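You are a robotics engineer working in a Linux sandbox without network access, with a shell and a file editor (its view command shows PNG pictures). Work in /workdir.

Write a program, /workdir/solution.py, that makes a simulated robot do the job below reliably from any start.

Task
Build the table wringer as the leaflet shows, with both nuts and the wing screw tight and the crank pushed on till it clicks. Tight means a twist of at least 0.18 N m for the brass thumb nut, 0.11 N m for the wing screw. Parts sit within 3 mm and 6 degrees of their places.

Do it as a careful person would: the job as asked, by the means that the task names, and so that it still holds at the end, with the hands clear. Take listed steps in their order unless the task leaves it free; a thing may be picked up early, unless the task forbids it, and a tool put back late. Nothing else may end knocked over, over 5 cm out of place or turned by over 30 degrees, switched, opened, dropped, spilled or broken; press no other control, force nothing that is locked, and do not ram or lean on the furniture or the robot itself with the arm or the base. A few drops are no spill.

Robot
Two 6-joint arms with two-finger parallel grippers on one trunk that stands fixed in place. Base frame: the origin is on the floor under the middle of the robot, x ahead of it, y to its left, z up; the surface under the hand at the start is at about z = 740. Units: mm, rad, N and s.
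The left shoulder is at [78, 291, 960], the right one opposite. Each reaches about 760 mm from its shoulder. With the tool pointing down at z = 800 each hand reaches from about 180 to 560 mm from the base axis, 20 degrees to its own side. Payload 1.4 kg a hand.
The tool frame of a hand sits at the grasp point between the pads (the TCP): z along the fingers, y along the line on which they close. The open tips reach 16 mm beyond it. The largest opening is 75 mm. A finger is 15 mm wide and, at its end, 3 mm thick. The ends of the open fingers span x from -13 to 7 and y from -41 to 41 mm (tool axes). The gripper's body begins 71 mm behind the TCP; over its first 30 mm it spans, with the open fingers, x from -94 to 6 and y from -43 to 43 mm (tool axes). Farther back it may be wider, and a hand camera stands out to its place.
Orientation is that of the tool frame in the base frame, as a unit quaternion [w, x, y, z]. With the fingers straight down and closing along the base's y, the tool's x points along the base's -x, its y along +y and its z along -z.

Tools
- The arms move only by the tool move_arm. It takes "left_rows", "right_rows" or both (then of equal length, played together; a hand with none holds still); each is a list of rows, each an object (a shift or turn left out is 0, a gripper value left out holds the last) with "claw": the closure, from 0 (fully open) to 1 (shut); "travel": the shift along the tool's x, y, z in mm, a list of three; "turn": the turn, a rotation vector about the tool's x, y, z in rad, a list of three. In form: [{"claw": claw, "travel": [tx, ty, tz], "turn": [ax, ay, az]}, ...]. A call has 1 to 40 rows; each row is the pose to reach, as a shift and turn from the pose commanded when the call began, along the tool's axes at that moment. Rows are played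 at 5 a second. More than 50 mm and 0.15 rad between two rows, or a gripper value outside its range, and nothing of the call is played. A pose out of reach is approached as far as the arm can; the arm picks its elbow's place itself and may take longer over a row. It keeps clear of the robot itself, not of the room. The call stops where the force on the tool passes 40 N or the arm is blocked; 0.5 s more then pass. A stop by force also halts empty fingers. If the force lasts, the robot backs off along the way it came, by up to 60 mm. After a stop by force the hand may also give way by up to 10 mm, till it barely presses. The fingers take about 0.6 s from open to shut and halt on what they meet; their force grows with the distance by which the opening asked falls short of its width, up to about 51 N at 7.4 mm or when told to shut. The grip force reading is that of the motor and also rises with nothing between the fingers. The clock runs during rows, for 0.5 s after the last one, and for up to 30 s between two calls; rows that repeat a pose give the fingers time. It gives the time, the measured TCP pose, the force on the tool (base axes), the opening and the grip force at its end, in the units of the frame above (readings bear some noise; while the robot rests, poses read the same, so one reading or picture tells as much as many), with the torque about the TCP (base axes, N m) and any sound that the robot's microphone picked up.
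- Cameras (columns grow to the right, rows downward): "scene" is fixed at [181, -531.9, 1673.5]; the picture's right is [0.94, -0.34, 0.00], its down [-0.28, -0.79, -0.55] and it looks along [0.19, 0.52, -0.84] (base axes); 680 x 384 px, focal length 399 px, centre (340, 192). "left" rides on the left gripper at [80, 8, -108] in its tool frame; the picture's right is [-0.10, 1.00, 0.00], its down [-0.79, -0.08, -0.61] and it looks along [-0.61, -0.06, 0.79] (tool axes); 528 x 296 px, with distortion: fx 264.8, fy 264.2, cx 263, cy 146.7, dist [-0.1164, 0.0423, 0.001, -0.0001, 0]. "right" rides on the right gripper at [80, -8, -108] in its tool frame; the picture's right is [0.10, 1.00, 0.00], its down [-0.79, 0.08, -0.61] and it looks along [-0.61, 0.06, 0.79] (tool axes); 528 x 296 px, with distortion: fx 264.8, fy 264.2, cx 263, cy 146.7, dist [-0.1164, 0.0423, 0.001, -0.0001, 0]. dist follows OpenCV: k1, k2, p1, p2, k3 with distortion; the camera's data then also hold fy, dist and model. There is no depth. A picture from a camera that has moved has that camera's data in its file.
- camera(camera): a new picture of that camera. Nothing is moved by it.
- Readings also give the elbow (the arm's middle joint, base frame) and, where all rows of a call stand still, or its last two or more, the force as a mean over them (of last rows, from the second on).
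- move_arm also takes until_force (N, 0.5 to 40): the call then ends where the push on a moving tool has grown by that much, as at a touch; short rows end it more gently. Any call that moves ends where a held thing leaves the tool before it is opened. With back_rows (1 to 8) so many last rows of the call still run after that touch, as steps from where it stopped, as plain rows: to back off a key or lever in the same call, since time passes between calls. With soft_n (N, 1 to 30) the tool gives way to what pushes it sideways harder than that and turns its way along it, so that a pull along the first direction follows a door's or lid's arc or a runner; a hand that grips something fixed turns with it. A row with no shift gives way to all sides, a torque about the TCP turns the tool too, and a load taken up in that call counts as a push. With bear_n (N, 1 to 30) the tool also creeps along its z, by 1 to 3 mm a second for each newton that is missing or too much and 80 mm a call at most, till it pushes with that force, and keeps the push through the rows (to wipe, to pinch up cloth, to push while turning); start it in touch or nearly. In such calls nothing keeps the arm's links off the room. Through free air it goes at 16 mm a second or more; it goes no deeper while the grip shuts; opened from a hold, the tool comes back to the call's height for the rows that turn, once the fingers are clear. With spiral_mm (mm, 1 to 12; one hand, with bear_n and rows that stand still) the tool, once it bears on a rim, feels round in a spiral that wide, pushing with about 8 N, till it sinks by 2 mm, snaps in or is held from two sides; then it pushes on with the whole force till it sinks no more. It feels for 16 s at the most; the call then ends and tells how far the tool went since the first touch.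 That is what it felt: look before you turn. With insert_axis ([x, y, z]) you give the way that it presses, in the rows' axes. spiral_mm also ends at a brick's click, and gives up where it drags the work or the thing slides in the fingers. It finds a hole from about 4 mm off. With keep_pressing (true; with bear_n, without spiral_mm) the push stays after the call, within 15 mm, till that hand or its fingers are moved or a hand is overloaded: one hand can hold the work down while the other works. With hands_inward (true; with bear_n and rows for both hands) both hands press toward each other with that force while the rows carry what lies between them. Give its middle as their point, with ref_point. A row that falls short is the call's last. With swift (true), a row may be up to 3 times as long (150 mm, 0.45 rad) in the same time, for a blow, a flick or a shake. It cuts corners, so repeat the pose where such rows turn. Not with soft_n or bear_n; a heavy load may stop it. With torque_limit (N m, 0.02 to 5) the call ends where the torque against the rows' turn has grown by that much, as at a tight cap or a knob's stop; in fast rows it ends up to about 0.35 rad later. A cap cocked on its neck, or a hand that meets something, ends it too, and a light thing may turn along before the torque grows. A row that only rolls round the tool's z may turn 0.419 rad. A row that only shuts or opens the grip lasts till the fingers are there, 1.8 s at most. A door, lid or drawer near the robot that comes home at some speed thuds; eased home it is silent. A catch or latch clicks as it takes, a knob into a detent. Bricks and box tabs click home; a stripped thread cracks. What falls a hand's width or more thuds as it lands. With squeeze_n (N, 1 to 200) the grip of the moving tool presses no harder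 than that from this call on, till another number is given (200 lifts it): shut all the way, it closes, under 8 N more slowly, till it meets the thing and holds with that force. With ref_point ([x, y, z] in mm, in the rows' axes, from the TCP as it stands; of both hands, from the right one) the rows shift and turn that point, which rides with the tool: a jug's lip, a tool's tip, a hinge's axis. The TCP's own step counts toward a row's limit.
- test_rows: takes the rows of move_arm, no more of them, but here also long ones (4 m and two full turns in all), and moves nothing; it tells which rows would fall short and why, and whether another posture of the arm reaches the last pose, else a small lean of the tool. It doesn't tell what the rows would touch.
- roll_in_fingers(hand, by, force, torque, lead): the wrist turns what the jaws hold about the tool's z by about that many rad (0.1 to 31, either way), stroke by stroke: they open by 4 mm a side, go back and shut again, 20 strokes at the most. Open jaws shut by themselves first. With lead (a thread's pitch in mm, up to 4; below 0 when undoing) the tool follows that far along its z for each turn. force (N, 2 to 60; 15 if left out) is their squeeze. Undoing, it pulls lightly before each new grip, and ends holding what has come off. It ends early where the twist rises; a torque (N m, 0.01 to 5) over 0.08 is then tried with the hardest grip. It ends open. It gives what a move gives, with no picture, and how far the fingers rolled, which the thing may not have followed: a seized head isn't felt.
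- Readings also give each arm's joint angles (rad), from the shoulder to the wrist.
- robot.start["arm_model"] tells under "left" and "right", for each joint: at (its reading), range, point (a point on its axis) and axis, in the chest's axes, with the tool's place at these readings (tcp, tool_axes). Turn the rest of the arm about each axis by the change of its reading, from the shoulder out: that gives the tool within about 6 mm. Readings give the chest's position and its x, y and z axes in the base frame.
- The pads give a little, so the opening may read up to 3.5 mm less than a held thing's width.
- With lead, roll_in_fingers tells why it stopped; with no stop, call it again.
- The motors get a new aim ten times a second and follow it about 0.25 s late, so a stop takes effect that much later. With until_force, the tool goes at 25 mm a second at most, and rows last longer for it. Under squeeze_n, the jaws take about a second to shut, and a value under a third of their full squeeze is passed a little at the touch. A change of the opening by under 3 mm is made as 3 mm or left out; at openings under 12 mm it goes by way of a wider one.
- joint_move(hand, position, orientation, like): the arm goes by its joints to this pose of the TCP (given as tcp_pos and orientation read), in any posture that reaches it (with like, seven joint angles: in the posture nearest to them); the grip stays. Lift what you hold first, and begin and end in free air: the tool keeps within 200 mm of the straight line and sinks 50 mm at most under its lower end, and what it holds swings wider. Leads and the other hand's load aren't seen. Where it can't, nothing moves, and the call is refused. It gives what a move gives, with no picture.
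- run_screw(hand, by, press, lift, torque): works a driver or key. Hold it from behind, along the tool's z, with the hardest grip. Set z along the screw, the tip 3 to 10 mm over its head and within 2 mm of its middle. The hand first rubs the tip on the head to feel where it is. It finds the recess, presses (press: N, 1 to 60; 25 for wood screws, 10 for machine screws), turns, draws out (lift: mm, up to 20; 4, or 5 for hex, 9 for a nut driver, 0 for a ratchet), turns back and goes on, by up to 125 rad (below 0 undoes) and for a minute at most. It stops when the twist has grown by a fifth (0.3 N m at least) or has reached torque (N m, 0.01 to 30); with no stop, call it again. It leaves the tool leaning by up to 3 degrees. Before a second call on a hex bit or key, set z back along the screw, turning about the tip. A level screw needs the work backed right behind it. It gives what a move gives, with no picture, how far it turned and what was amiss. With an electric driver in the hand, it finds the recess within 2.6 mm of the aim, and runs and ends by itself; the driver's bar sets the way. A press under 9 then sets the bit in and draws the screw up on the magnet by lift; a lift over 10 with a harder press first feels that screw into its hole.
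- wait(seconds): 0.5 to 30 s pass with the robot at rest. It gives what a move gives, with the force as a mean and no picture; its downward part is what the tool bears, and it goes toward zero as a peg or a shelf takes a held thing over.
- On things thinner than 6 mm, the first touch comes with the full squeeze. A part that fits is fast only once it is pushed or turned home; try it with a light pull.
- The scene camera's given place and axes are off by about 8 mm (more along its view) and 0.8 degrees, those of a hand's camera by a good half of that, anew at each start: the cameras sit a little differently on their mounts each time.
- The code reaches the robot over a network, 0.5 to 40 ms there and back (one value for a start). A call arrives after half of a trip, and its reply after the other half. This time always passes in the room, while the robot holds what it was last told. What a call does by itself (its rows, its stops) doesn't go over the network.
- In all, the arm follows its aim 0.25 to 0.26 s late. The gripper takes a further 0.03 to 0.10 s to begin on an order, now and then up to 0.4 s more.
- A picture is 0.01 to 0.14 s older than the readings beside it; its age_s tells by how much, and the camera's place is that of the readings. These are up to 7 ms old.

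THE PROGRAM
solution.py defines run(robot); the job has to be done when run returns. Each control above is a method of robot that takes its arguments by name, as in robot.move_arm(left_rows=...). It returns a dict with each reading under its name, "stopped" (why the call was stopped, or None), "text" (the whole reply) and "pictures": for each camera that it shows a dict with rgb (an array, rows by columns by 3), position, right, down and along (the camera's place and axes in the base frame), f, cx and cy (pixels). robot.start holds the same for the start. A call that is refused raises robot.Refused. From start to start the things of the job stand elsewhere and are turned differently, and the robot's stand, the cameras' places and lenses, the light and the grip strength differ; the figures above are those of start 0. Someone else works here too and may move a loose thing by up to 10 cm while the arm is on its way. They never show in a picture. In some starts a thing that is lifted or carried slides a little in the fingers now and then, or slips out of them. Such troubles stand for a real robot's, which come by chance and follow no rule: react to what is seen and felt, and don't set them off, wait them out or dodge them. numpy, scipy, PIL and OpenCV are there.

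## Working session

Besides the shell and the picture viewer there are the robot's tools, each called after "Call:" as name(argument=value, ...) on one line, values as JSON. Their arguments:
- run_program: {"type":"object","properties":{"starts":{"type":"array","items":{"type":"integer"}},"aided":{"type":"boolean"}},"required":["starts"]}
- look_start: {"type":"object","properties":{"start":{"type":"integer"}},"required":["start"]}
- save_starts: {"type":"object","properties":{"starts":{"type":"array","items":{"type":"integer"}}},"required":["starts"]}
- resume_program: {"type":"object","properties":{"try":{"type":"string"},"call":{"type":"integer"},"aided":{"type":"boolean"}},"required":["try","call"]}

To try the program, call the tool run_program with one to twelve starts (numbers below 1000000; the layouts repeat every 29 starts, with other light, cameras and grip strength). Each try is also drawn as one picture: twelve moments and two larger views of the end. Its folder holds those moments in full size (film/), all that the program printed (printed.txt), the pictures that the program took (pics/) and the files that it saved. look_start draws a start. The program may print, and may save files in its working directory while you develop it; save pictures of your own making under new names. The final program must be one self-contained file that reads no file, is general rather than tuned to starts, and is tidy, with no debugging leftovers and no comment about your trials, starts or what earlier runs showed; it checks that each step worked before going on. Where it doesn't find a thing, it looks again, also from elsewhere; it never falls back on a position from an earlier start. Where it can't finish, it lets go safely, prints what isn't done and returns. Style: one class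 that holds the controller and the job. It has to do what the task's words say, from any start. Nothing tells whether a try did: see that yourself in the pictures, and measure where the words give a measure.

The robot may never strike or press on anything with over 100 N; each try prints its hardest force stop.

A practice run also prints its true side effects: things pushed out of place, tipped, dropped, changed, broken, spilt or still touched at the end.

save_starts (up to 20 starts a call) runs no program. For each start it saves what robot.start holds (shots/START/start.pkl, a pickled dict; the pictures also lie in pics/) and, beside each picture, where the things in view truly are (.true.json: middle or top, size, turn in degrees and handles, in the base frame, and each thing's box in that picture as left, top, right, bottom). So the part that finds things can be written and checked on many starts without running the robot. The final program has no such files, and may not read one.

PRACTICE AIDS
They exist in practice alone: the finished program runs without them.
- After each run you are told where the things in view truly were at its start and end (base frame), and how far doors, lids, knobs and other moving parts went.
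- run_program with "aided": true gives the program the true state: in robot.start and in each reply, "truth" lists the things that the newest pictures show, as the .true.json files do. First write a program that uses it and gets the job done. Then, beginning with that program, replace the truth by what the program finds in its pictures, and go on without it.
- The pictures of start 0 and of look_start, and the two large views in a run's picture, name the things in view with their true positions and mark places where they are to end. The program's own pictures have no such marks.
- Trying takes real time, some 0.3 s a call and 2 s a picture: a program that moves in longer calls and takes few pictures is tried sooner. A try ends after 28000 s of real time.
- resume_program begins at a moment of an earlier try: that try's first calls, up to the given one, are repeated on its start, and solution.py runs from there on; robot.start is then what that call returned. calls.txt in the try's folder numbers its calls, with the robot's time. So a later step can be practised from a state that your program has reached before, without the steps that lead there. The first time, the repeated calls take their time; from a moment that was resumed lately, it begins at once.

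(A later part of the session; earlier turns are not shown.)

```bash
cd /workdir && cat src/f_picture.py src/fz_grips.py
```

```text
# ---------------------------------------------------------------------------------------------
# Pictures, and fitting models to their edges. T is always the model's pose in the camera's axes.

def picture(raw):
    u, _, v = np.linalg.svd(np.c_[raw["right"], raw["down"], raw["along"]])
    given = shift(raw["position"])
    given[:3, :3] = u @ v
    rgb = np.asarray(raw["rgb"], "f4")
    return Record(rgb=rgb, given=given, size=np.array(rgb.shape[1::-1]),
                  focal=np.array([raw["f"], raw.get("fy", raw["f"])]),
                  centre=np.array([raw["cx"], raw["cy"]]), lens=raw.get("dist", np.zeros(5)),
                  hidden=np.zeros(rgb.shape[:2], bool), odds=None)


def project(pic, points):
    flat_xy = points[..., :2] / np.maximum(points[..., 2:], 1e-3)
    x, y, k = flat_xy[..., 0], flat_xy[..., 1], pic.lens
    r = np.minimum(x * x + y * y, 4)
    gain = 1 + k[0] * r + k[1] * r * r
    bent = np.stack([x * gain + 2 * k[2] * x * y + k[3] * (r + 2 * x * x),
                     y * gain + 2 * k[3] * x * y + k[2] * (r + 2 * y * y)], -1)
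    return bent * pic.focal + pic.centre


def ray(pic, pixels):
    pixels = np.asarray(pixels, float)
    rays = np.concatenate([(pixels - pic.centre) / pic.focal, np.ones_like(pixels[..., :1])], -1)
    for _ in range(6):
        rays[..., :2] = np.clip(rays[..., :2] + (pixels - project(pic, rays)) / pic.focal, -3, 3)
    return rays


def sample(image, pixels):
    at = np.asarray(pixels, "f4").reshape(len(pixels), -1, 2)
    out = cv2.remap(image, at[..., 0], at[..., 1], cv2.INTER_LINEAR,
                    borderMode=cv2.BORDER_REPLICATE)
    return out.reshape(pixels.shape[:-1] + image.shape[2:])


def in_view(pic, points):
    """Which points (in the camera's axes) fall on the picture, clear of the hand."""
    pixels = project(pic, points)
    seen = (points[..., 2] > 20) & ((pixels > 3) & (pixels < pic.size - 4)).all(-1)
    column, row = pixels[seen].round().astype(int).T
    seen[seen] = ~pic.hidden[row, column]
    return seen


def hand_mask(pic, mount, width):
    """The pixels that the hand itself covers."""
    mask = np.zeros(pic.rgb.shape[:2], "u1")
    hulls = [np.array(list(product((-94, 7), (-58, 58), (-63, -90))))]
    for side in (1, -1):
        cuts = finger_cuts(width, side)
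        hulls += [np.r_[a, b] for a, b in zip(cuts, cuts[1:])]
    for hull in hulls:
        pixels = project(pic, apply(inv(mount), np.r_[hull, *((hull + h) / 2 for h in hull)]))
        cv2.fillConvexPoly(mask, cv2.convexHull(pixels.round().astype("i4")), 1)
    return cv2.dilate(mask, cv2.getStructuringElement(cv2.MORPH_ELLIPSE, (7, 7))) > 0


def visible_edges(pic, model, T, others=()):
    """The edge points that should show, and the normals of the edges in the picture."""
    eye = inv(T)[:3, 3]
    X, D = edge_points(model, eye)
    keep = in_view(pic, apply(T, X))
    X, D = X[keep], D[keep]
    sight, depth = X - eye, apply(T, X)[:, 2]
    length, across = norm(sight), np.cross(D, sight)
    aside = unit(across) * (0.45 * depth / pic.focal[0])[:, None]
    rays = np.r_[sight + aside, sight - aside, sight]
    hit, stuff, normal = cast(model, eye, rays)
    own = np.isfinite(hit)
    for other, T2 in others:
        A = inv(T2) @ T
        hit2, stuff2, _ = cast(other, apply(A, eye), rays @ A[:3, :3].T)
        nearer = hit2 < hit
        hit[nearer], own[nearer] = hit2[nearer], False
        stuff = np.where(nearer, stuff2, stuff)
    behind = (np.minimum(hit, 50).reshape(3, -1) - 1) * length
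    own, stuff, normal = own.reshape(3, -1), stuff.reshape(3, -1), normal.reshape(3, -1, 3)
    slack = 1.5 + depth / 200
    keep = ((behind[2] > -0.6) & (norm(across) > 0.25 * length) & (behind[:2].min(0) > -2 * slack)
            & (own[:2] & (behind[:2] < 3 * slack)).any(0)
            & ((stuff[0] != stuff[1]) | ((normal[0] * normal[1]).sum(1) < 0.85)
               | (abs(behind[0] - behind[1]) > 6 * slack)))
    X, D = X[keep], D[keep]
    pixels = project(pic, apply(T, X))
    tangent = project(pic, apply(T, X + 0.1 * D)) - pixels
    normals = unit(tangent[:, ::-1] * (1, -1))
    normals *= np.sign(((project(pic, apply(T, X + aside[keep])) - pixels) * normals).sum(1))[:, None]
    light = (stuff[:2, keep] == "rim") * 1 - (stuff[:2, keep] == "hole")
    sharp = (stuff[0] != stuff[1])[keep] & ((stuff[:2, keep] != "wall").all(0) | light.any(0))
    return Record(points=X, pixels=pixels, normals=normals, sharp=sharp, rise=light[0] - light[1],
                  weights=np.minimum(norm(tangent) * model.step * 10 / 3, 1))


def colour_steps(pic, edges, reach):
    """Offsets along the normals, and sizes, of the three strongest steps in colour."""
    s = np.arange(-reach - 2, reach + 2.01, 0.5)
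    line = edges.pixels[:, None] + edges.normals[:, None] * s[:, None]
    tangent = edges.normals[:, None, ::-1] * (1, -1)
    colours = sum(sample(pic.rgb, line + tangent * k) for k in (-1, 0, 1)) / 3
    change = colours[:, 3:] - colours[:, :-3]
    step = norm(change) * (change.sum(-1) * edges.rise[:, None] >= 0)
    step[:, 1:-1] = (step[:, 2:] + 2 * step[:, 1:-1] + step[:, :-2]) / 4
    before, here, after = step[:, :-2], step[:, 1:-1], step[:, 2:]
    size = np.where((here > before) & (here >= after) & (here > 7), here, 0)
    offset = s[4:-1] - 0.75 + 0.25 * (after - before) / np.maximum(2 * here - before - after, 1e-6)
    best = np.argsort(-size, 1)[:, :3]
    return np.take_along_axis(offset, best, 1), np.take_along_axis(size, best, 1)


def edge_jacobian(pic, T, edges):
    """How the edge points move along their normals with a twist in the model's axes."""
    Y = apply(T, edges.points)
    moved = project(pic, Y + 0.05 * T[:3, :3].T[:, None]) - project(pic, Y)
    slope = (moved * edges.normals).sum(-1).T / 0.05
    return np.c_[slope, np.cross(edges.points, slope)]


def fit_edges(pic, model, expected, spread, others=(), start=None, reaches=(4, 2.5)):
    """Fits a model that is expected at a pose, with a covariance in its own axes.

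    Gives the pose, the share of the edges that were found, and the picture's information."""
    T, prior = expected if start is None else start, np.linalg.inv(spread)
    for reach in reaches:
        edges = visible_edges(pic, model, T, others)
        if len(edges.points) < 8:
            return Record(T=T, share=0.0, count=0, info=np.zeros((6, 6)), edges=edges)
        offsets, sizes = colour_steps(pic, edges, reach)
        merit = np.minimum(sizes / 30, 1) * np.sqrt(sizes / np.maximum(sizes[:, :1], 1e-6))
        for width in np.geomspace(0.8 * reach, max(0.25 * reach, 0.6), 5):
            moved = ((project(pic, apply(T, edges.points)) - edges.pixels) * edges.normals).sum(1)
            misses = offsets - moved[:, None]
            weights = merit / (1 + (misses / width) ** 2) ** 2
            best = np.arange(len(moved)), weights.argmax(1)
            miss, weight = misses[best], weights[best] * edges.weights * 0.5 / width ** 2
            J = edge_jacobian(pic, T, edges)
            info = J.T @ (J * weight[:, None])
            pull = J.T @ (weight * miss) - prior @ untwist(inv(expected) @ T)
            T = T @ twist(np.linalg.solve(info + prior, pull))
    edges.found, edges.miss, edges.weight = (abs(miss) < 1.0) & (weight > 0), miss, weight
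    share = np.average(edges.found, weights=edges.weights * (1 + 2 * edges.sharp))
    return Record(T=T, share=share, count=edges.weights.sum(), info=info, edges=edges)


# The edges of a finger that its own camera sees: both ends (x, y beyond the pad, z), the number
# of points, and on which side the finger lies.
FINGER_EDGES = (((6.55, 2.7, 15.7), (6.56, 7.5, -11.5), 8, 1),
                ((6.56, 7.5, -11.5), (6.76, 23.1, -49.3), 14, 1),
                ((6.3, 0.1, 15.7), (-4.4, 0.1, 15.6), 4, -1),
                ((-4.4, 0.1, 15.6), (-17.0, 0.1, 1.7), 8, -1),
                ((-17.0, 0.1, 1.7), (-40.4, 1.7, -24.3), 10, -1))


def finger_edges(pic, mounts, width):
    """The pixels of the fingers' outlines for a stack of mounts, and the outward normals."""
    points, steps = [], []
    for side, (a, b, count, sense) in product((1, -1), FINGER_EDGES):
        a, b = (np.multiply(end, (1, side, 1)) + (0, side * width / 2, 0) for end in (a, b))
        points.append(a + np.outer((np.arange(count) + 0.5) / count, b - a))
        steps.append(np.tile(0.1 * unit(b - a) * side * sense, (count, 1)))
    points, steps = np.concatenate(points), np.concatenate(steps)
    pixels = project(pic, apply(inv(mounts), points))
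    tangent = project(pic, apply(inv(mounts[0]), points + steps)) - pixels[0]
    return pixels, unit(tangent[:, ::-1] * (1, -1))


def fit_mount(hand, shots):
    """The camera's pose in the tool's axes, from (picture, opening) pairs that show the fingers."""
    usual = twist(CAMERA_MOUNT[hand])
    greys = [pic.rgb.mean(2) for pic, _ in shots]

    def mounts(v):
        return shift(v[..., :3]) @ usual @ twist(v * (0, 0, 0, 1, 1, 1))

    x, widths = np.zeros(6), [width for _, width in shots]
    for cell, count in ((2.0, 7), (0.7, 3)):
        trial = x + np.stack(grid(*[np.arange(-count, count + 1) * cell] * 3, 0, 0, 0), 1)
        score = 0
        for (pic, _), grey, width in zip(shots, greys, widths):
            pixels, normals = finger_edges(pic, mounts(trial), width)
            step = sample(grey, pixels + 1.5 * cell * normals) - sample(
                grey, pixels - 1.5 * cell * normals)
            score = score + np.clip(step, -40, 40).sum(1)
        x = trial[score.argmax()]
    prior = np.diag([0.05] * 3 + [(0.3 * DEG) ** -2] * 3)
    nudge = np.array([0.01] * 3 + [1e-4] * 3)
    for reach in (4, 4, 3, 3, 2, 2, 2):
        info, pull, found = prior.copy(), -prior @ x, []
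        s = np.arange(-reach - 1.5, reach + 1.51, 0.25)
        for (pic, _), grey, width in zip(shots, greys, widths):
            pixels, normals = finger_edges(pic, mounts(x + np.r_[[0 * x], np.diag(nudge)]), width)
            profile = sample(grey, pixels[0][:, None] + normals[:, None] * s[:, None])
            rise, at = profile[:, 6:] - profile[:, :-6], s[3:-3]
            peak = rise.max(1)
            top = np.maximum(rise - peak[:, None] / 2, 0) * (abs(at - at[rise.argmax(1), None]) < 1.6)
            miss = (top * at).sum(1) / np.maximum(top.sum(1), 1e-6)
            weight = 2 * np.clip((peak - 10) / 20, 0, 1) / (1 + (4 * miss / reach) ** 2)
            J = ((pixels[1:] - pixels[0]) * normals).sum(-1).T / nudge
            info, pull = info + J.T @ (J * weight[:, None]), pull + J.T @ (weight * miss)
            found.append(np.mean(weight > 0.5))
        x = x + np.linalg.solve(info, pull)
    return mounts(x), np.mean(found)


# Colours against the table's: log of red over green, log of blue over green, log of brightness.
COLOURS = {
    "green": ((-0.38, -0.16, -1.4), (-0.54, -0.12, -0.75), (-0.3, -0.04, -0.4)),
    "red": ((0.8, -0.06, -1.2), (0.8, 0.02, -0.5), (0.4, 0.06, -0.05)),
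    "blue": ((-0.2, 0.25, -1.1), (-0.18, 0.3, -0.45), (-0.1, 0.22, 0.05)),
    "black": ((0, 0.02, -2.1), (-0.02, 0.03, -1.5), (-0.05, 0.11, -1.0)),
    "brass": ((0.24, -0.6, -1.3), (0.24, -0.7, -0.85), (0.18, -0.52, -0.5), (0.13, -0.33, 0)),
    "yellow": ((0.14, -0.85, -0.87), (0.11, -0.69, -0.34), (0.08, -0.45, -0.05)),
    "wood": ((0.19, -0.32, -0.85), (0.17, -0.25, -0.33), (0.12, -0.16, 0)),
    "beech": ((0.35, -0.37, -1.05), (0.3, -0.3, -0.45), (0.22, -0.16, -0.1)),
    "steel": ((-0.02, 0.02, -0.85), (-0.03, 0.06, -0.35), (-0.02, 0.11, 0.1)),
    "hole": ((0.1, -0.05, -2.2), (0.2, -0.35, -1.5), (0, 0, -1.3)),
    "white": ((0, 0.07, 0.42), (0.01, 0.03, 0.25), (0, 0.1, 0.14)),
    "paper": ((0, 0.08, 0.35), (0, 0.06, 0.1)),
}


def colour_odds(pic, ground):
    """For each stuff, a map of how much likelier it is than the table.

    `ground` marks the pixels that should mostly show the table."""
    logs = np.log(cv2.GaussianBlur(pic.rgb, (0, 0), 0.7) + 8)
    tone = np.stack([logs[..., 0] - logs[..., 1], logs[..., 2] - logs[..., 1], logs.mean(2)], -1)
    rows, columns = np.mgrid[:pic.size[1], :pic.size[0]]
    u, v = (columns - pic.centre[0]) / 264, (rows - pic.centre[1]) / 264
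    terms = np.stack([1 + 0 * u, u, v, u * u + v * v], -1).astype("f4")
    pick = (ground if ground.sum() > 2000 else ~pic.hidden) & (rows % 3 == 0) & (columns % 3 == 0)
    tones, rows = tone[pick], terms[pick]
    slack = np.array([0.025, 0.03, 0.15])
    seeds = tones[::max(len(tones) // 80, 1)]
    alike = norm((tones - seeds[:, None]) / slack) < 1.2
    table = np.r_[[seeds[alike.sum(1).argmax()]], np.zeros((3, 3))]
    for _ in range(4):
        good = norm((tones - rows @ table) / slack) < 1.5
        A = rows[good]
        table = np.linalg.solve(A.T @ A + np.diag([1e-6, 10, 10, 10]), A.T @ tones[good])
    tone -= terms @ table.astype("f4")

    def likeness(mean, spread):
        return np.exp(-0.5 * (((tone - np.float32(mean)) / np.float32(spread)) ** 2).sum(-1))

    likes = {stuff: np.max([likeness(c, (0.05 + 0.2 * abs(c[0]), 0.06 + 0.18 * abs(c[1]),
                                         0.3 if c[2] < 0.05 else 0.17)) for c in colours], 0)
             for stuff, colours in COLOURS.items()}
    bare = np.maximum(3 * likeness((0, 0, 0), (0.035, 0.04, 0.1)),
                      0.7 * likeness((0, -0.03, -0.3), (0.04, 0.05, 0.2)))
    rest = np.log(bare + 0.02 + 0.12 * np.max(list(likes.values()), 0))
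    return {stuff: np.clip(np.log(like + 0.02) - rest, -2, 2) for stuff, like in likes.items()}


def paint(pic, model, T, border=0):
    """A small image of the model's piece numbers (-1 for none), and its place in the picture."""
    order = np.argsort(-norm(apply(T, model.middles)))
    hulls = {}
    for k in order:
        corners = model.pieces[k].corners
        if model.radii[k] > 120:
            corners = np.concatenate([corners + (c - corners) * f for c in corners
                                      for f in (0, 0.25, 0.5)])
        points = apply(T, corners)
        points = points[points[:, 2] > 15]
        if len(points) > 2:
            hulls[k] = np.clip(project(pic, points), -150, pic.size + 150)
    if not hulls:
        return np.full((1, 1), -1, "i2"), np.array([-99, -99])
    pixels = np.concatenate(list(hulls.values()))
    origin = np.floor(pixels.min(0)).astype(int) - border
    image = np.full(np.ceil(pixels.max(0) - origin).astype(int)[::-1] + border + 1, -1, "i2")
    for k, hull in hulls.items():
        hull = hull - origin
        hull -= 0.35 * unit(hull - hull.mean(0))
        cv2.fillConvexPoly(image, cv2.convexHull((8 * hull).round().astype("i4")), int(k), shift=3)
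    return image, origin


def cut_out(image, origin, shape):
    """A window of an image, with zeros where it lies outside."""
    place = np.float32([[1, 0, -origin[0]], [0, 1, -origin[1]]])
    return cv2.warpAffine(image, place, (int(shape[1]), int(shape[0])), flags=cv2.INTER_NEAREST)


def match_colours(pic, free, model, T, window):
    """Slides a model over the picture's free pixels, by up to `window`, to where its colours are.

    Gives the pose there, the summed and the mean odds, and the share of it that is in sight."""
    image, origin = paint(pic, model, T, 4)
    stuffs, body = model.stuffs[image], (image >= 0).astype("f4")
    corner, shape = origin - window, np.add(image.shape, 2 * window)
    free = cut_out(free, corner, shape)
    rim = cv2.dilate(body, np.ones((9, 9))) - cv2.dilate(body, np.ones((3, 3)))
    gain = np.zeros((2 * window + 1,) * 2, "f4")
    for stuff in set(model.stuffs) & set(COLOURS):
        odds = cut_out(pic.odds[stuff], corner, shape) * free
        gain += cv2.matchTemplate(odds, (stuffs == stuff).astype("f4"), cv2.TM_CCORR)
        if stuff == model.stuffs[0] and stuff != "steel":
            gain -= cv2.matchTemplate(np.maximum(odds, 0), rim, cv2.TM_CCORR)
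    row, column = np.unravel_index(gain.argmax(), gain.shape)
    area = (free[row:row + image.shape[0], column:column + image.shape[1]] * body).sum()
    middle = origin + np.array(image.shape[::-1]) / 2
    a, b = unit(ray(pic, [middle, middle + (column - window, row - window)]))
    return Record(T=twist(np.r_[0, 0, 0, np.cross(a, b)]) @ T, gain=gain.max(), area=area,
                  colour=gain.max() / max(area, 20), sight=area / max(body.sum(), 1))


# ---------------------------------------------------------------------------------------------
# How each part may be gripped, and where it belongs.

def grips(points, yaws, tilts, width, depth=9.0, leans=(0,), best=10):
    """Tool poses in a part's axes that pinch it `depth` beyond the TCP; angles in degrees."""
    k, yaw, tilt, lean = grid(range(len(points)), yaws, tilts, leans)
    at = np.array(points, float)[k]
    poses = (shift(at) @ spin("z", yaw * DEG) @ spin("x", lean * DEG) @ spin("y", -tilt * DEG)
             @ DOWN @ shift(0, 0, -depth))
    return Record(poses=poses, width=width, tilts=tilt, leans=lean,
                  costs=((tilt - best) / 45) ** 2 + (at[:, 0] / 50) ** 2 + abs(lean) / 30)


TILTS = (-30, -20, -10, 0, 10, 20, 30, 38, 45)
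ROLLER_GRIPS = grips([(x, 0, 0) for x in (-45, -30, -15, 0, 15, 30, 45)], (0, 180), TILTS, 44, 4)
GRIPS = {
    "pan": grips([(x, 48.6, 13) for x in (-43, -20, 0, 20, 43)], (0, 180), TILTS[1:], 2.7),
    "bearing": grips([(0, 0, 15)], (90,), TILTS, 25.2, best=0),
    "wooden roller": ROLLER_GRIPS,
    "top roller": ROLLER_GRIPS,
    "block": grips([(0, 0, 21)], (90,), TILTS, 25.2),
    "spring": grips([(0, 0, 19)], (0,), TILTS, 12, 6),
    "beam": grips([(x, 0, 12) for x in (-20, 0, 20)], (0,), TILTS, 54, 7),
    "collar": grips([(0, 0, 10.5)], (0,), TILTS[1:], 19, 9.5),
    "nut": grips([(0, 0, 13)], (0,), TILTS[1:], 26.7, 7),
    "screw": grips([(0, 0, 51.5)], (90,), (-90, -70, -50, -42, 0, 42, 50, 70, 90), 49, best=0),
    "board": grips([(x, 0, 10.5) for x in (-20, 0, 20)], (0,), TILTS[1:], 50, 9.5),
    "guide": grips([(0, 0, 15)], (0,), TILTS, 20.2, 7),
    "crank": grips([(15.2, 28, 0)], (90, -90), TILTS, 6.3),
}
LEANING = grips([(x, 0, 6) for x in (-15, 0, 15)], (0,), (0, 15, 30, 45), 50, 4, (-32, -25, 25, 32))
GRIPS["board"] = Record(**{key: value if key == "width" else np.r_[value, vars(LEANING)[key]]
                           for key, value in vars(GRIPS["board"]).items()})

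# The motions that leave a part as it was.
HALF_TURNS, ANY_TURN = spin("z", np.array([0, np.pi])), spin("z", np.arange(24) * 15 * DEG)
ROLLS = spin("x", np.array([0, -15, 15, -30, 30]) * DEG)
ALIKE = {"wooden roller": ROLLS, "top roller": ROLLS, "crank": np.eye(4)[None],
         "collar": ANY_TURN, "nut": ANY_TURN, "guide": ANY_TURN}


def seat(kind, x, y, z, touches, free, drops=(0,), rest=0):
    """A part's place in the frame. It may catch at the heights `touches`, is clear of all at the
    height `free`, and may be let go `drops` above its place; a thread holds it up by `rest`."""
    return Record(kind=kind, pose=shift(x, y, z), touches=np.subtract(touches, z), free=free - z,
                  drops=drops, rest=rest, axis=np.array([0, 0, 1.0]))


STEPS = [
    [seat("pan", 0, 0, 12, (116, 86), 185, (0, 8, 16, 25))],
    [seat("bearing", 100 * s, 0, 56, (173,), 226, (20, 30, 40, 50, 60, 70)) for s in SIGNS],
    [seat("wooden roller", 0, 0, 78, (179, 97), 232, (0, 8))],
    [seat("top roller", 0, 0, 122, (179,), 232)],
    [seat("block", 100 * s, 0, 122, (173,), 226, (12, 18, 26)) for s in SIGNS],
    [seat("spring", 0, 0, 142, (173,), 222)],
    [seat("beam", 0, 0, 173, (217.5,), 232)],
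    [seat("collar", *stud, 189, (217.5,), 232) for stud in STUDS],
    [seat("nut", *stud, 201, (217.5,), 232, rest=8.5) for stud in STUDS],
    [seat("screw", 0, 0, 162, (193.1,), 208, rest=8)],
    [seat("board", 0, PIN_Y, 86, (97,), 112), seat("board", 0, -PIN_Y, 86, (116,), 131)],
    [seat("guide", PIN_X * s, -PIN_Y, 98, (116,), 131) for s in SIGNS],
    [Record(kind="crank", pose=shift(120, 0, 78) @ spin("x", -90 * DEG), touches=(17,), free=37,
            drops=(0,), rest=0, axis=np.array([1.0, 0, 0]))],
]
# Where a threaded part is pinched to be turned, the angle after which it looks the same to the
# fingers, and the twist (N m) to which it is brought.
THREADS = {"nut": Record(height=13, depth=7, opening=42, sector=5 * DEG, twist=0.3),
           "screw": Record(height=51.5, depth=7, opening=64, sector=90 * DEG, twist=0.2)}

# The frame is too heavy to be carried or dragged, but one end of it can be lifted and swung round.
# From these stations (x, y, degrees) the arms reach all of its seats.
STATIONS = np.array([flat(x, y, yaw * DEG) for x, y, yaw in (
    (400, 160, 25), (400, 160, 205), (400, 220, 30), (400, -140, 45), (400, -140, 225))])
CHEEKS = np.array([(100.0, 0, 0), (-100.0, 0, 0)])
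CHEEK_GRIPS = (grips([(100, 17 * s, 158) for s in SIGNS], (90, -90), (0, 20, 35), 15),
               grips([(100, 0, 158)], (0, 180), (0, 20, 35), 53.2))
HEAVE = 30
FOOTPRINT, WORK_ZONE = (-124.6, 115, 69.3), (-155, 205, 100)
FIXTURES = ("leaflet", "cradle", "holder")


def swinging(end, angle, shares):
    """The frame's motion while one end swings; it turns on the leading corner of the other."""
    x, y = np.where(end > 0, FOOTPRINT[0], FOOTPRINT[1]), 55 * end * np.sign(angle)
    return about(np.stack([x, y, 0 * x], -1), spin("z", angle * shares))


def thing_at(kind, pose):
    return Record(kind=kind, model=SHAPES[kind], pose=pose, hand=None, seat=None, lost=False)


# The things to be found, the larger ones first, and the first views of each hand.
GROUPS = [{"leaflet": 1}, {"beam": 1, "pan": 1, "wooden roller": 1, "spring": 1}, {"top roller": 1},
          {"board": 2, "crank": 1},
          {"holder": 1, "screw": 1, "block": 2, "bearing": 2, "nut": 2, "guide": 2, "collar": 2}]
VIEWS = [(240, 480, 1020, 20, 3), (330, 480, 1060, 15, 15), (330, 400, 1025, 85, 0),
         (330, 200, 1025, 60, 0), (330, 120, 1060, -15, 15), (240, 130, 1020, -20, 3),
         (330, 330, 1025, -80, 0), (300, 520, 1020, -60, 0)]
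```

```bash
cd /workdir && cat src/g_filter.py src/h_find.py src/i_motion.py
```

```text
class Wringer:
    """The controller of both arms, and the job."""

    def __init__(self, robot):
        self.robot, self.reply = robot, robot.start
        count = len(ARM_SPREAD)
        self.cov = np.diag(np.tile(ARM_SPREAD ** 2, 2))
        self.arm_slot = {"left": slice(0, count), "right": slice(count, 2 * count)}
        self.errors = {hand: ARM_USUAL.copy() for hand in HANDS}
        self.seen_at = {hand: np.zeros(6) for hand in HANDS}
        self.order = {hand: self.reading(hand) for hand in HANDS}
        self.opening = dict.fromkeys(HANDS, OPEN)
        self.load = dict.fromkeys(HANDS)
        self.mount, self.given, self.lens = {}, {}, {}
        self.things, self.frame, self.table = [], None, None
        self.random = np.random.default_rng(0)

    # -- what is known: the errors of the arms and the places of the things --------------------

    def add_thing(self, kind, pose, spread=(8.0, 0.1)):
        thing = thing_at(kind, pose)
        thing.slot = len(self.cov)
        self.cov = np.pad(self.cov, (0, 3))
        self.things.append(thing)
        self.doubt(thing, *spread)
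        return thing

    def doubt(self, thing, mm, rad):
        """Keeps the thing's pose as a guess that is only this good."""
        slot = slice(thing.slot, thing.slot + 3)
        self.cov[slot] = self.cov[:, slot] = 0
        self.cov[slot, slot] = np.diag([mm ** 2, mm ** 2, rad ** 2])

    def forget_local(self, hand, q):
        """The local part of an arm's error holds only near the posture where it was seen."""
        keep = np.exp(-norm(q - self.seen_at[hand]) / 0.5)
        self.seen_at[hand] = q
        rows = np.arange(len(self.cov))[self.arm_slot[hand]][LOCAL]
        self.errors[hand][LOCAL] *= keep
        self.cov[rows] *= keep
        self.cov[:, rows] *= keep
        self.cov[rows, rows] += (1 - keep ** 2) * ARM_SPREAD[LOCAL] ** 2

    def eye(self, pic):
        return true_tool(pic.hand, pic.q, self.errors[pic.hand]) @ self.mount[pic.hand]

    def expect(self, pic, thing):
        """The thing's pose in the camera's axes, and its derivative by the filter's state."""
        self.forget_local(pic.hand, pic.q)
        nudges = 1e-3 * ARM_SPREAD
        errors = self.errors[pic.hand] + np.r_[[0 * nudges], np.diag(nudges)]
        T = inv(true_tool(pic.hand, pic.q, errors) @ self.mount[pic.hand]) @ thing.pose
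        H = np.zeros((6, len(self.cov)))
        H[:, self.arm_slot[pic.hand]] = untwist(inv(T[0]) @ T[1:]).T / nudges
        H[:3, thing.slot:thing.slot + 2] = thing.pose[:2, :3].T
        H[3:, thing.slot + 2] = thing.pose[2, :3]
        return T[0], H

    def occluders(self, pic, thing):
        back = inv(self.eye(pic))
        others = [(o.model, back @ o.pose) for o in self.things
                  if o is not thing and not o.hand and not o.lost]
        load = self.load[pic.hand]
        if load and load is not thing:
            others.append((load.model, inv(self.mount[pic.hand]) @ load.held))
        return others

    def measure(self, pic, thing, start=None, least=0.55):
        """Fits a resting thing in a picture; a good fit goes into the filter."""
        expected, H = self.expect(pic, thing)
        sight = inv(expected)[:3, 3] - thing.model.middle
        floor = np.diag([0.12 ** 2] * 3 + [(0.08 * DEG) ** 2] * 3)
        floor[:3, :3] += np.outer(sight, sight) * 0.003 ** 2
        spread = H @ self.cov @ H.T + floor
        blur = np.sqrt(np.trace(spread[:3, :3]) + np.trace(spread[3:, 3:]) * thing.model.radius ** 2 / 3)
        reach = np.clip(1.5 * blur * pic.focal[0] / norm(sight), 3, 10 if start is None else 6)
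        reaches = [r for r in (reach, 0.55 * reach) if r > 2.5] + [2.5]
        fit = fit_edges(pic, thing.model, expected, spread, self.occluders(pic, thing), start, reaches)
        miss = untwist(inv(expected) @ fit.T)
        fit.surprise = miss @ np.linalg.solve(spread, miss)
        fit.good = fit.share >= least and fit.count >= 12 and fit.surprise < 60
        if fit.good:
            damp = np.linalg.inv(2 * np.eye(6) + fit.info @ floor)
            info, pull = damp @ fit.info, damp @ (fit.info + np.linalg.inv(spread)) @ miss
            gain = self.cov @ H.T @ np.linalg.inv(np.eye(6) + info @ (spread - floor))
            self.cov -= gain @ info @ H @ self.cov
            self.cov = (self.cov + self.cov.T) / 2
            self.correct(gain @ pull)
        return fit

    def correct(self, change):
        for hand in HANDS:
            self.errors[hand] += change[self.arm_slot[hand]]
        for thing in self.things:
            dx, dy, turn = change[thing.slot:thing.slot + 3]
            thing.pose = shift(dx, dy, 0) @ about(thing.pose[:3, 3], spin("z", turn)) @ thing.pose

    # -- finding things by their colours and shapes ---------------------------------------------

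    def on_level(self, pic, pixels, z):
        """The points at height z that pixels show."""
        eye = self.eye(pic)
        rays = ray(pic, pixels) @ eye[:3, :3].T
        return eye[:3, 3] + rays * (z - eye[2, 3]) / np.minimum(rays[..., 2:], -1e-3)

    def free_pixels(self, pic, but=None):
        """The pixels that neither the hand nor a known thing explains."""
        if pic.odds is None:
            coarse = np.stack(np.meshgrid(*(np.arange(4, n, 8) for n in pic.size)), -1)
            points = self.on_level(pic, coarse, TABLE)
            inside = (abs(points[..., 0] - 470) < 230) & (abs(points[..., 1]) < 560)
            ground = cv2.resize(inside.astype("u1"), tuple(pic.size), interpolation=cv2.INTER_NEAREST)
            pic.odds = colour_odds(pic, (ground > 0) & ~pic.hidden)
        taken = np.zeros(pic.hidden.shape, "u1")
        for model, T in self.occluders(pic, but):
            if but is None or norm(apply(T, model.middle)) < norm(
                    apply(inv(self.eye(pic)) @ but.pose, but.model.middle)) + 30:
                image, origin = paint(pic, model, T)
                taken |= cut_out((image >= 0).astype("u1"), -origin, taken.shape)
        return (~pic.hidden & (cv2.dilate(taken, np.ones((3, 3))) == 0)).astype("f4")

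    def slide(self, pic, free, kind, poses, window):
        """The best of some poses, moved along the table to where the thing's colours are."""
        model, eye = SHAPES[kind], self.eye(pic)
        matches = [match_colours(pic, free, model, inv(eye) @ pose, window) for pose in poses]
        best = int(np.argmax([m.gain for m in matches]))
        match, middle = matches[best], apply(poses[best], model.middle)
        target = self.on_level(pic, project(pic, apply(match.T, model.middle)), middle[2])
        match.pose = shift(target - middle) @ poses[best]
        return match

    def guesses(self, pic, free, kind, tried):
        """Poses at which a thing of this kind may lie, from the patches of its colour."""
        model, folds, eye = SHAPES[kind], FOLDS.get(kind, 2), self.eye(pic)
        lying = LYING.get(kind, np.eye(4))
        middle = apply(lying, model.middle)
        stuff = "hole" if kind == "collar" else model.stuffs[0]
        mask = ((pic.odds[stuff] > 0.3) & (free > 0)).astype("u1")
        if kind != "collar":
            mask = cv2.morphologyEx(mask, cv2.MORPH_CLOSE, np.ones((3 if model.radius < 200 else 15,) * 2))
        _, _, stats, centres = cv2.connectedComponentsWithStats(mask)
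        for area, centre in zip(stats[1:, cv2.CC_STAT_AREA], centres[1:]):
            point = self.on_level(pic, centre, TABLE + 0.6 * middle[2])
            if area < 6 or not (110 < point[0] < 900 and abs(point[1]) < 760):
                continue
            place = shift(point[0], point[1], TABLE)
            image, _ = paint(pic, model, inv(eye) @ place @ shift(-middle * (1, 1, 0)) @ lying)
            ratio = area / max((model.stuffs[image] == stuff).sum(), 1)
            if not 0.2 < ratio < (8 if kind == "collar" else 3) or any(
                    norm(point[:2] - old) < 0.35 * model.radius for old in tried):
                continue
            step = np.clip(10 / model.radius, 10 * DEG, 20 * DEG)
            yaws = np.arange(0, 2 * np.pi / folds - 0.01, step) if folds else np.zeros(1)
            if kind == "leaflet":
                yaws = np.arange(-2, 3) * step
            scale = pic.focal[0] / norm(point - eye[:3, 3])
            match = self.slide(pic, free, kind, place @ spin("z", yaws) @ shift(-middle * (1, 1, 0))
                               @ lying, int(0.6 * model.radius * scale) + 3)
            for turns in ((-0.5, 0, 0.5), (-0.25, 0, 0.25)) if folds else ():
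                poses = about(apply(match.pose, model.middle), spin("z", np.multiply(turns, step)))
                match = self.slide(pic, free, kind, poses @ match.pose, 6)
            if match.colour > (0 if kind == "collar" else 0.25) and match.sight > 0.3:
                if match.sight > 0.85:
                    tried.append(point[:2])
                yield match.pose

    def judge(self, kind, pose, views):
        """How well a thing at this pose agrees with all pictures, and a bettered pose."""
        model, merits, weights, poses = SHAPES[kind], [], [], []
        for pic, free in views:
            back = inv(self.eye(pic))
            middle = apply(back @ pose, model.middle)
            if middle[2] < 50 or (abs(project(pic, middle) - pic.centre) > pic.centre + 60).any():
                continue
            scale = pic.focal[0] / norm(middle)
            match = self.slide(pic, free, kind, [pose], int(8 * scale) + 2)
            if match.sight < (0.7 if model.radius < 40 else 0.3):
                continue
            R = pose[:3, :3]
            spread = np.zeros((6, 6))
            spread[:3, :3] = R.T @ np.diag([9, 9, 0.5]) @ R
            spread[3:, 3:] = R.T @ np.diag([3e-5, 3e-5, 0.01]) @ R
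            fit = fit_edges(pic, model, back @ match.pose, spread, self.occluders(pic, None),
                            reaches=(2.5,) if model.radius < 40 else (5, 2.5))
            merits.append(fit.share + 0.3 * min(match.colour + 0.6 * (kind == "collar"), 1.3))
            weights.append((scale * match.sight) ** 3)
            turn = yaw_of(inv(back) @ fit.T @ inv(pose))
            centre = apply(inv(back) @ fit.T, model.middle)
            poses.append(shift((centre - apply(pose, model.middle)) * (1, 1, 0))
                         @ about(apply(pose, model.middle), spin("z", turn)) @ pose)
        if not merits:
            return 0, pose
        best = np.argmax(np.multiply(merits, weights))
        return (np.dot(merits, weights) + 0.6 * 0.03) / (sum(weights) + 0.03), poses[best]

    def find(self, wanted, pics, thorough):
        """Looks for things ({kind: number}) in pictures; gives (kind, pose) of those it finds."""
        views = [(pic, self.free_pixels(pic)) for pic in pics]
        rated = []
        for kind in wanted:
            tried, judged = [], []
            for pose in [pose for view in views
                         for pose in self.guesses(*view, kind, [] if thorough else tried)]:
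                if not any(self.same(kind, pose, old, 6, 0.15) for old in judged):
                    judged.append(pose)
                    rated.append((*self.judge(kind, pose, views), kind))
        found = []
        for merit, pose, kind in sorted(rated, key=lambda r: -r[0]):
            middle = apply(pose, SHAPES[kind].middle)
            others = found + [(t.kind, t.pose) for t in self.things if not (t.hand or t.lost)]
            crowded = any(distance(SHAPES[k], apply(inv(T), [middle]))[0] < 7
                          or (k == kind and norm(middle - apply(T, SHAPES[k].middle)) < 25)
                          for k, T in others if k != "cradle" or "roller" not in kind)
            if (merit > (0.85 if SHAPES[kind].radius < 60 else 0.7) and not crowded
                    and sum(k == kind for k, _ in found) < wanted[kind]):
                found.append((kind, pose))
        return found

    @staticmethod
    def same(kind, A, B, mm, rad):
        folds = FOLDS.get(kind, 2)
        turn = wrap(yaw_of(A @ inv(B)), 2 * np.pi / folds) if folds else 0
        return norm(A[:3, 3] - B[:3, 3]) < mm and abs(turn) < rad

    def locate(self, pic, thing, least=0.55):
        """Measures a thing; where its place in the picture is unsure, its colours lead the way."""
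        expected, H = self.expect(pic, thing)
        middle = apply(expected, thing.model.middle)
        if middle[2] < 30 or not in_view(pic, apply(expected, thing.model.points[::5])).any():
            return Record(good=False, count=0, share=0)
        sigma = np.sqrt(np.trace(H[:3] @ self.cov @ H[:3].T)) * pic.focal[0] / norm(middle)
        start = None
        if sigma > 3:
            free, start = self.free_pixels(pic, thing), expected
            for window in (int(min(2.5 * sigma, 70)), 6):
                start = match_colours(pic, free, thing.model, start, window).T
        return self.measure(pic, thing, start, least)

    # -- moving: an order is a pose as the motors read it, all other poses are true ones --------

    def call(self, control, **arguments):
        self.reply = getattr(self.robot, control)(**arguments)
        return self.reply

    def reading(self, hand):
        T = shift(self.reply[hand + "_tcp_pos"])
        T[:3, :3] = Rotation.from_quat(np.roll(self.reply[hand + "_orientation"], -1)).as_matrix()
        return T

    def width(self, hand):
        return self.reply[hand + "_width"]

    def truly(self, hand, order):
        return true_tool(hand, inverse(hand, order)[0], self.errors[hand])

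    def tool(self, hand):
        return self.truly(hand, self.reading(hand))

    def aim(self, hand, T, rounds=3):
        """The order that brings the tool to a pose."""
        order = T
        for _ in range(rounds):
            q = inverse(hand, order)[0]
            order = T @ inv(true_tool(hand, q, self.errors[hand])) @ forward(hand, q)
        return order

    def reach(self, hand, T):
        return inverse(hand, self.aim(hand, T, 1))[1]

    def play(self, hand, orders, opening=None, hold=2, **options):
        """Plays orders as rows; tells whether they ran to their end."""
        orders = list(orders) + [orders[-1]] * hold
        while orders:
            steps = untwist(inv(self.order[hand]) @ np.array(orders[:40]))
            count = int(np.argmax(np.r_[norm(steps[:, 3:]) > 2.3, True]))
            rows = [{"travel": v[:3].tolist(), "turn": v[3:].tolist()} for v in steps[:count]]
            if opening is not None:
                self.opening[hand] = opening
                rows[0]["claw"] = float(1 - opening / OPEN)
            if self.call("move_arm", **{hand + "_rows": rows}, **options)["stopped"]:
                self.order[hand] = self.reading(hand)
                return False
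            self.order[hand], orders = orders[count - 1], orders[count:]
        return True

    def line(self, start, orders, step):
        """Rows from one order through others, at most `step` apart."""
        rows = [start]
        for order, mm in zip(orders, np.broadcast_to(step, len(orders))):
            v = untwist(inv(rows[-1]) @ order)
            count = max(norm(v[:3]) / mm, norm(v[3:]) / min(0.11, mm / 120), 1)
            rows += list(between(rows[-1], order, int(np.ceil(count))))
        return rows[1:]

    def move(self, hand, poses, step=25.0, **options):
        """Goes straight through one or more poses."""
        orders = self.aim(hand, np.reshape(poses, (-1, 4, 4)))
        return self.play(hand, self.line(self.order[hand], orders, step), **options)

    def settle(self, hand):
        """In free air the reading tells where the order truly leads."""
        self.order[hand] = between(self.order[hand], self.reading(hand), 2)[0]

    def set_fingers(self, hand, opening, **options):
        self.play(hand, [self.order[hand]], float(np.clip(opening, 0, OPEN)), hold=1, **options)

    def look(self, hand):
        pic = picture(self.robot.camera(camera=hand)["pictures"][hand])
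        pic.hand, pic.q = hand, inverse(hand, pic.given @ inv(self.given[hand]))[0]
        pic.hidden = hand_mask(pic, self.mount[hand], self.width(hand))
        return pic

    # -- clearance and paths --------------------------------------------------------------------

    def balls(self, hand, tools, opening):
        """The centres (for each tool pose) and the radii of the balls round a hand and its arm."""
        own, frames = hand_balls(hand, round(opening)), links(hand, inverse(hand, tools)[0])
        arm = np.stack([apply(frames[link], centre) for link, centre, _ in ARM_BALLS], -2)
        return (np.concatenate([apply(tools, own[:, :3]), arm], -2),
                np.r_[own[:, 3], [radius for *_, radius in ARM_BALLS]])

    def gaps(self, points, but=()):
        """How far points (in groups) are from the things on the table."""
        gap = np.full(points.shape[:-1], FAR)
        low, high = points.min(-2), points.max(-2)
        for thing in self.things:
            if thing.hand or thing.lost or any(thing is other for other in but):
                continue
            corners = apply(thing.pose, thing.model.corners)
            a, b = corners.min(0) - FAR, corners.max(0) + FAR
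            rows = np.flatnonzero(((high > a) & (low < b)).all(-1))
            i, j = np.nonzero(((points[rows] > a) & (points[rows] < b)).all(-1))
            near = rows[i], j
            gap[near] = np.minimum(gap[near], distance(thing.model, apply(inv(thing.pose), points[near])))
        return gap

    def clearance(self, hand, tools, opening, but=(), load=None, alone=False):
        """The least gap round the hand, and what it holds, at each of a stack of poses."""
        centres, radii = self.balls(hand, tools, opening)
        if load:
            skin = apply(load.held, load.model.points[::len(load.model.points) // 120 + 1])
            centres = np.concatenate([centres, apply(tools, skin)], 1)
            radii = np.r_[radii, np.zeros(len(skin))]
        x, y, z = np.moveaxis(centres, -1, 0)
        body = np.min([np.maximum(np.maximum(x - 163, z - 862), abs(y) - 490), np.hypot(x - 30, y) - 70,
                       np.maximum(np.hypot(x - 60, abs(y) - 300) - 75, z - 1040)], 0)
        camera = apply(inv(links(hand, inverse(hand, tools)[0])[0]) @ tools, (87, 0, -117))
        floor = (z - radii).min(1) - TABLE
        gap = np.min([(self.gaps(centres, but) - radii).min(1), 3 * (body - radii).min(1),
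                      2 * (norm(camera[:, :2]) - 65), floor + 5 * np.clip(floor - 1, 0, 1)], 0)
        if alone:
            return gap
        others, sizes = self.balls(OTHER[hand], self.tool(OTHER[hand]), OPEN)
        others = others[sizes > 20][None, :, None] - centres[:, None, radii > 20]
        return np.minimum(gap, (norm(others) - 115).min((1, 2)))

    def route(self, hand, goal, wanted):
        """Rows on a clear way to a pose, or None. Two trees of paths grow till they meet."""
        load = self.load[hand]
        opening = self.width(hand) if load else self.opening[hand]
        ends = np.array([self.truly(hand, self.order[hand]), goal])
        room = self.clearance(hand, ends, opening, load=load)
        start, end = inverse(hand, np.array([self.order[hand], self.aim(hand, goal)]))[0]

        def extend(a, b):
            q = np.linspace(a, b, int(joint_span(a, b) / 18) + 2)[1:]
            tools = true_tool(hand, q, self.errors[hand])
            gap = self.clearance(hand, tools, opening, load=load)
            away = norm(tools[:, None, :3, 3] - ends[:, :3, 3])
            clear = gap >= np.minimum((np.minimum(room, 12) - 2 + 0.15 * away).min(1), wanted)
            return Record(q=q[:np.argmin(np.r_[clear, False])], gap=gap, whole=clear.all())

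        trees, path = ([[start]], [[end]]), [start, end] if extend(start, end).whole else None
        for turn, target in enumerate(self.postures(hand, start, end) if path is None else ()):
            for tree in trees[::1 - 2 * (turn % 2)]:
                chain = tree[np.argmin(joint_span(np.array([c[-1] for c in tree]), target))]
                grown = extend(chain[-1], target)
                if not len(grown.q):
                    break
                target = grown.q[-1 if grown.whole else len(grown.q) * 2 // 3]
                tree.append(chain + [target])
            else:
                if grown.whole:
                    path = trees[0][-1] + trees[1][-1][-2::-1]
                    break
        if path is None:
            return None
        for _ in range(24 * (len(path) > 2)):
            i, j = sorted(self.random.choice(len(path) - 1, 2, replace=False))
            a, b = (path[k] + (path[k + 1] - path[k]) * self.random.random() for k in (i, j))
            if extend(a, b).whole:
                path = path[:i + 1] + [a, b] + path[j + 1:]
        q = np.concatenate([[start]] + [np.linspace(a, b, int(joint_span(a, b) / 12) + 2)[1:]
                                        for a, b in zip(path, path[1:])])
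        return self.pace(hand, q, self.clearance(hand, true_tool(hand, q, self.errors[hand]),
                                                 opening, load=load))

    def postures(self, hand, start, end, count=300):
        """Random joint angles above the way between two postures, the first ones near to it."""
        share = np.clip(self.random.uniform(-0.4, 1.4, (count, 1)), 0, 1)
        spread = np.minimum(0.4 + np.arange(count) / 80, 1.6)[:, None]
        noise = self.random.normal(size=(count, 6)) * spread * (40, 40, 0, 0.2, 0.2, 0.35)
        noise[:, 2] = self.random.uniform(20, 260, count)
        q = inverse(hand, shift(noise[:, :3]) @ forward(hand, start + share * (end - start))
                    @ twist(noise * (0, 0, 0, 1, 1, 1)))[0]
        q[:, 3] = np.minimum(q[:, 3], 1.45)
        return q[inverse(hand, forward(hand, q))[1] > 0.05]

    @staticmethod
    def pace(hand, q, gap):
        """Spreads rows over a path of joint angles, the closer the less room there is."""
        tools = forward(hand, q)
        v = untwist(inv(tools[:-1]) @ tools[1:])
        step = np.clip(1.3 * np.minimum(gap[1:], gap[:-1]), 12, 44)
        rows = np.r_[0, np.cumsum(np.maximum(norm(v[:, :3]) / step, norm(v[:, 3:]) / 0.1) + 1e-6)]
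        at = np.linspace(0, rows[-1], int(rows[-1]) + 2)[1:]
        return forward(hand, np.stack([np.interp(at, rows, joint) for joint in q.T], 1))

    def travel(self, hand, goal, opening=None):
        """Goes to a pose in free air; the other hand makes room first."""
        if norm(self.reading(OTHER[hand])[:3, 3] - PARKED[OTHER[hand]][:3, 3]) > 60:
            self.go(OTHER[hand], PARKED[OTHER[hand]])
        self.go(hand, goal, opening)

    def go(self, hand, goal, opening=None):
        """The fingers narrow as the hand sets out, and widen only once it is there."""
        narrow = None if opening is None else min(opening, self.opening[hand])
        self.opening[hand] = self.opening[hand] if narrow is None else narrow
        for wanted in (20, 12, 6):
            rows = self.route(hand, goal, wanted)
            if rows is not None:
                break
        else:
            raise Setback(f"the {hand} hand finds no clear way")
        if not self.play(hand, self.line(self.order[hand], rows, 48), narrow, 2 * (narrow == opening)):
            raise Setback(f"the {hand} hand was stopped: {self.reply['stopped']}")
        if narrow != opening:
            self.set_fingers(hand, opening)
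```

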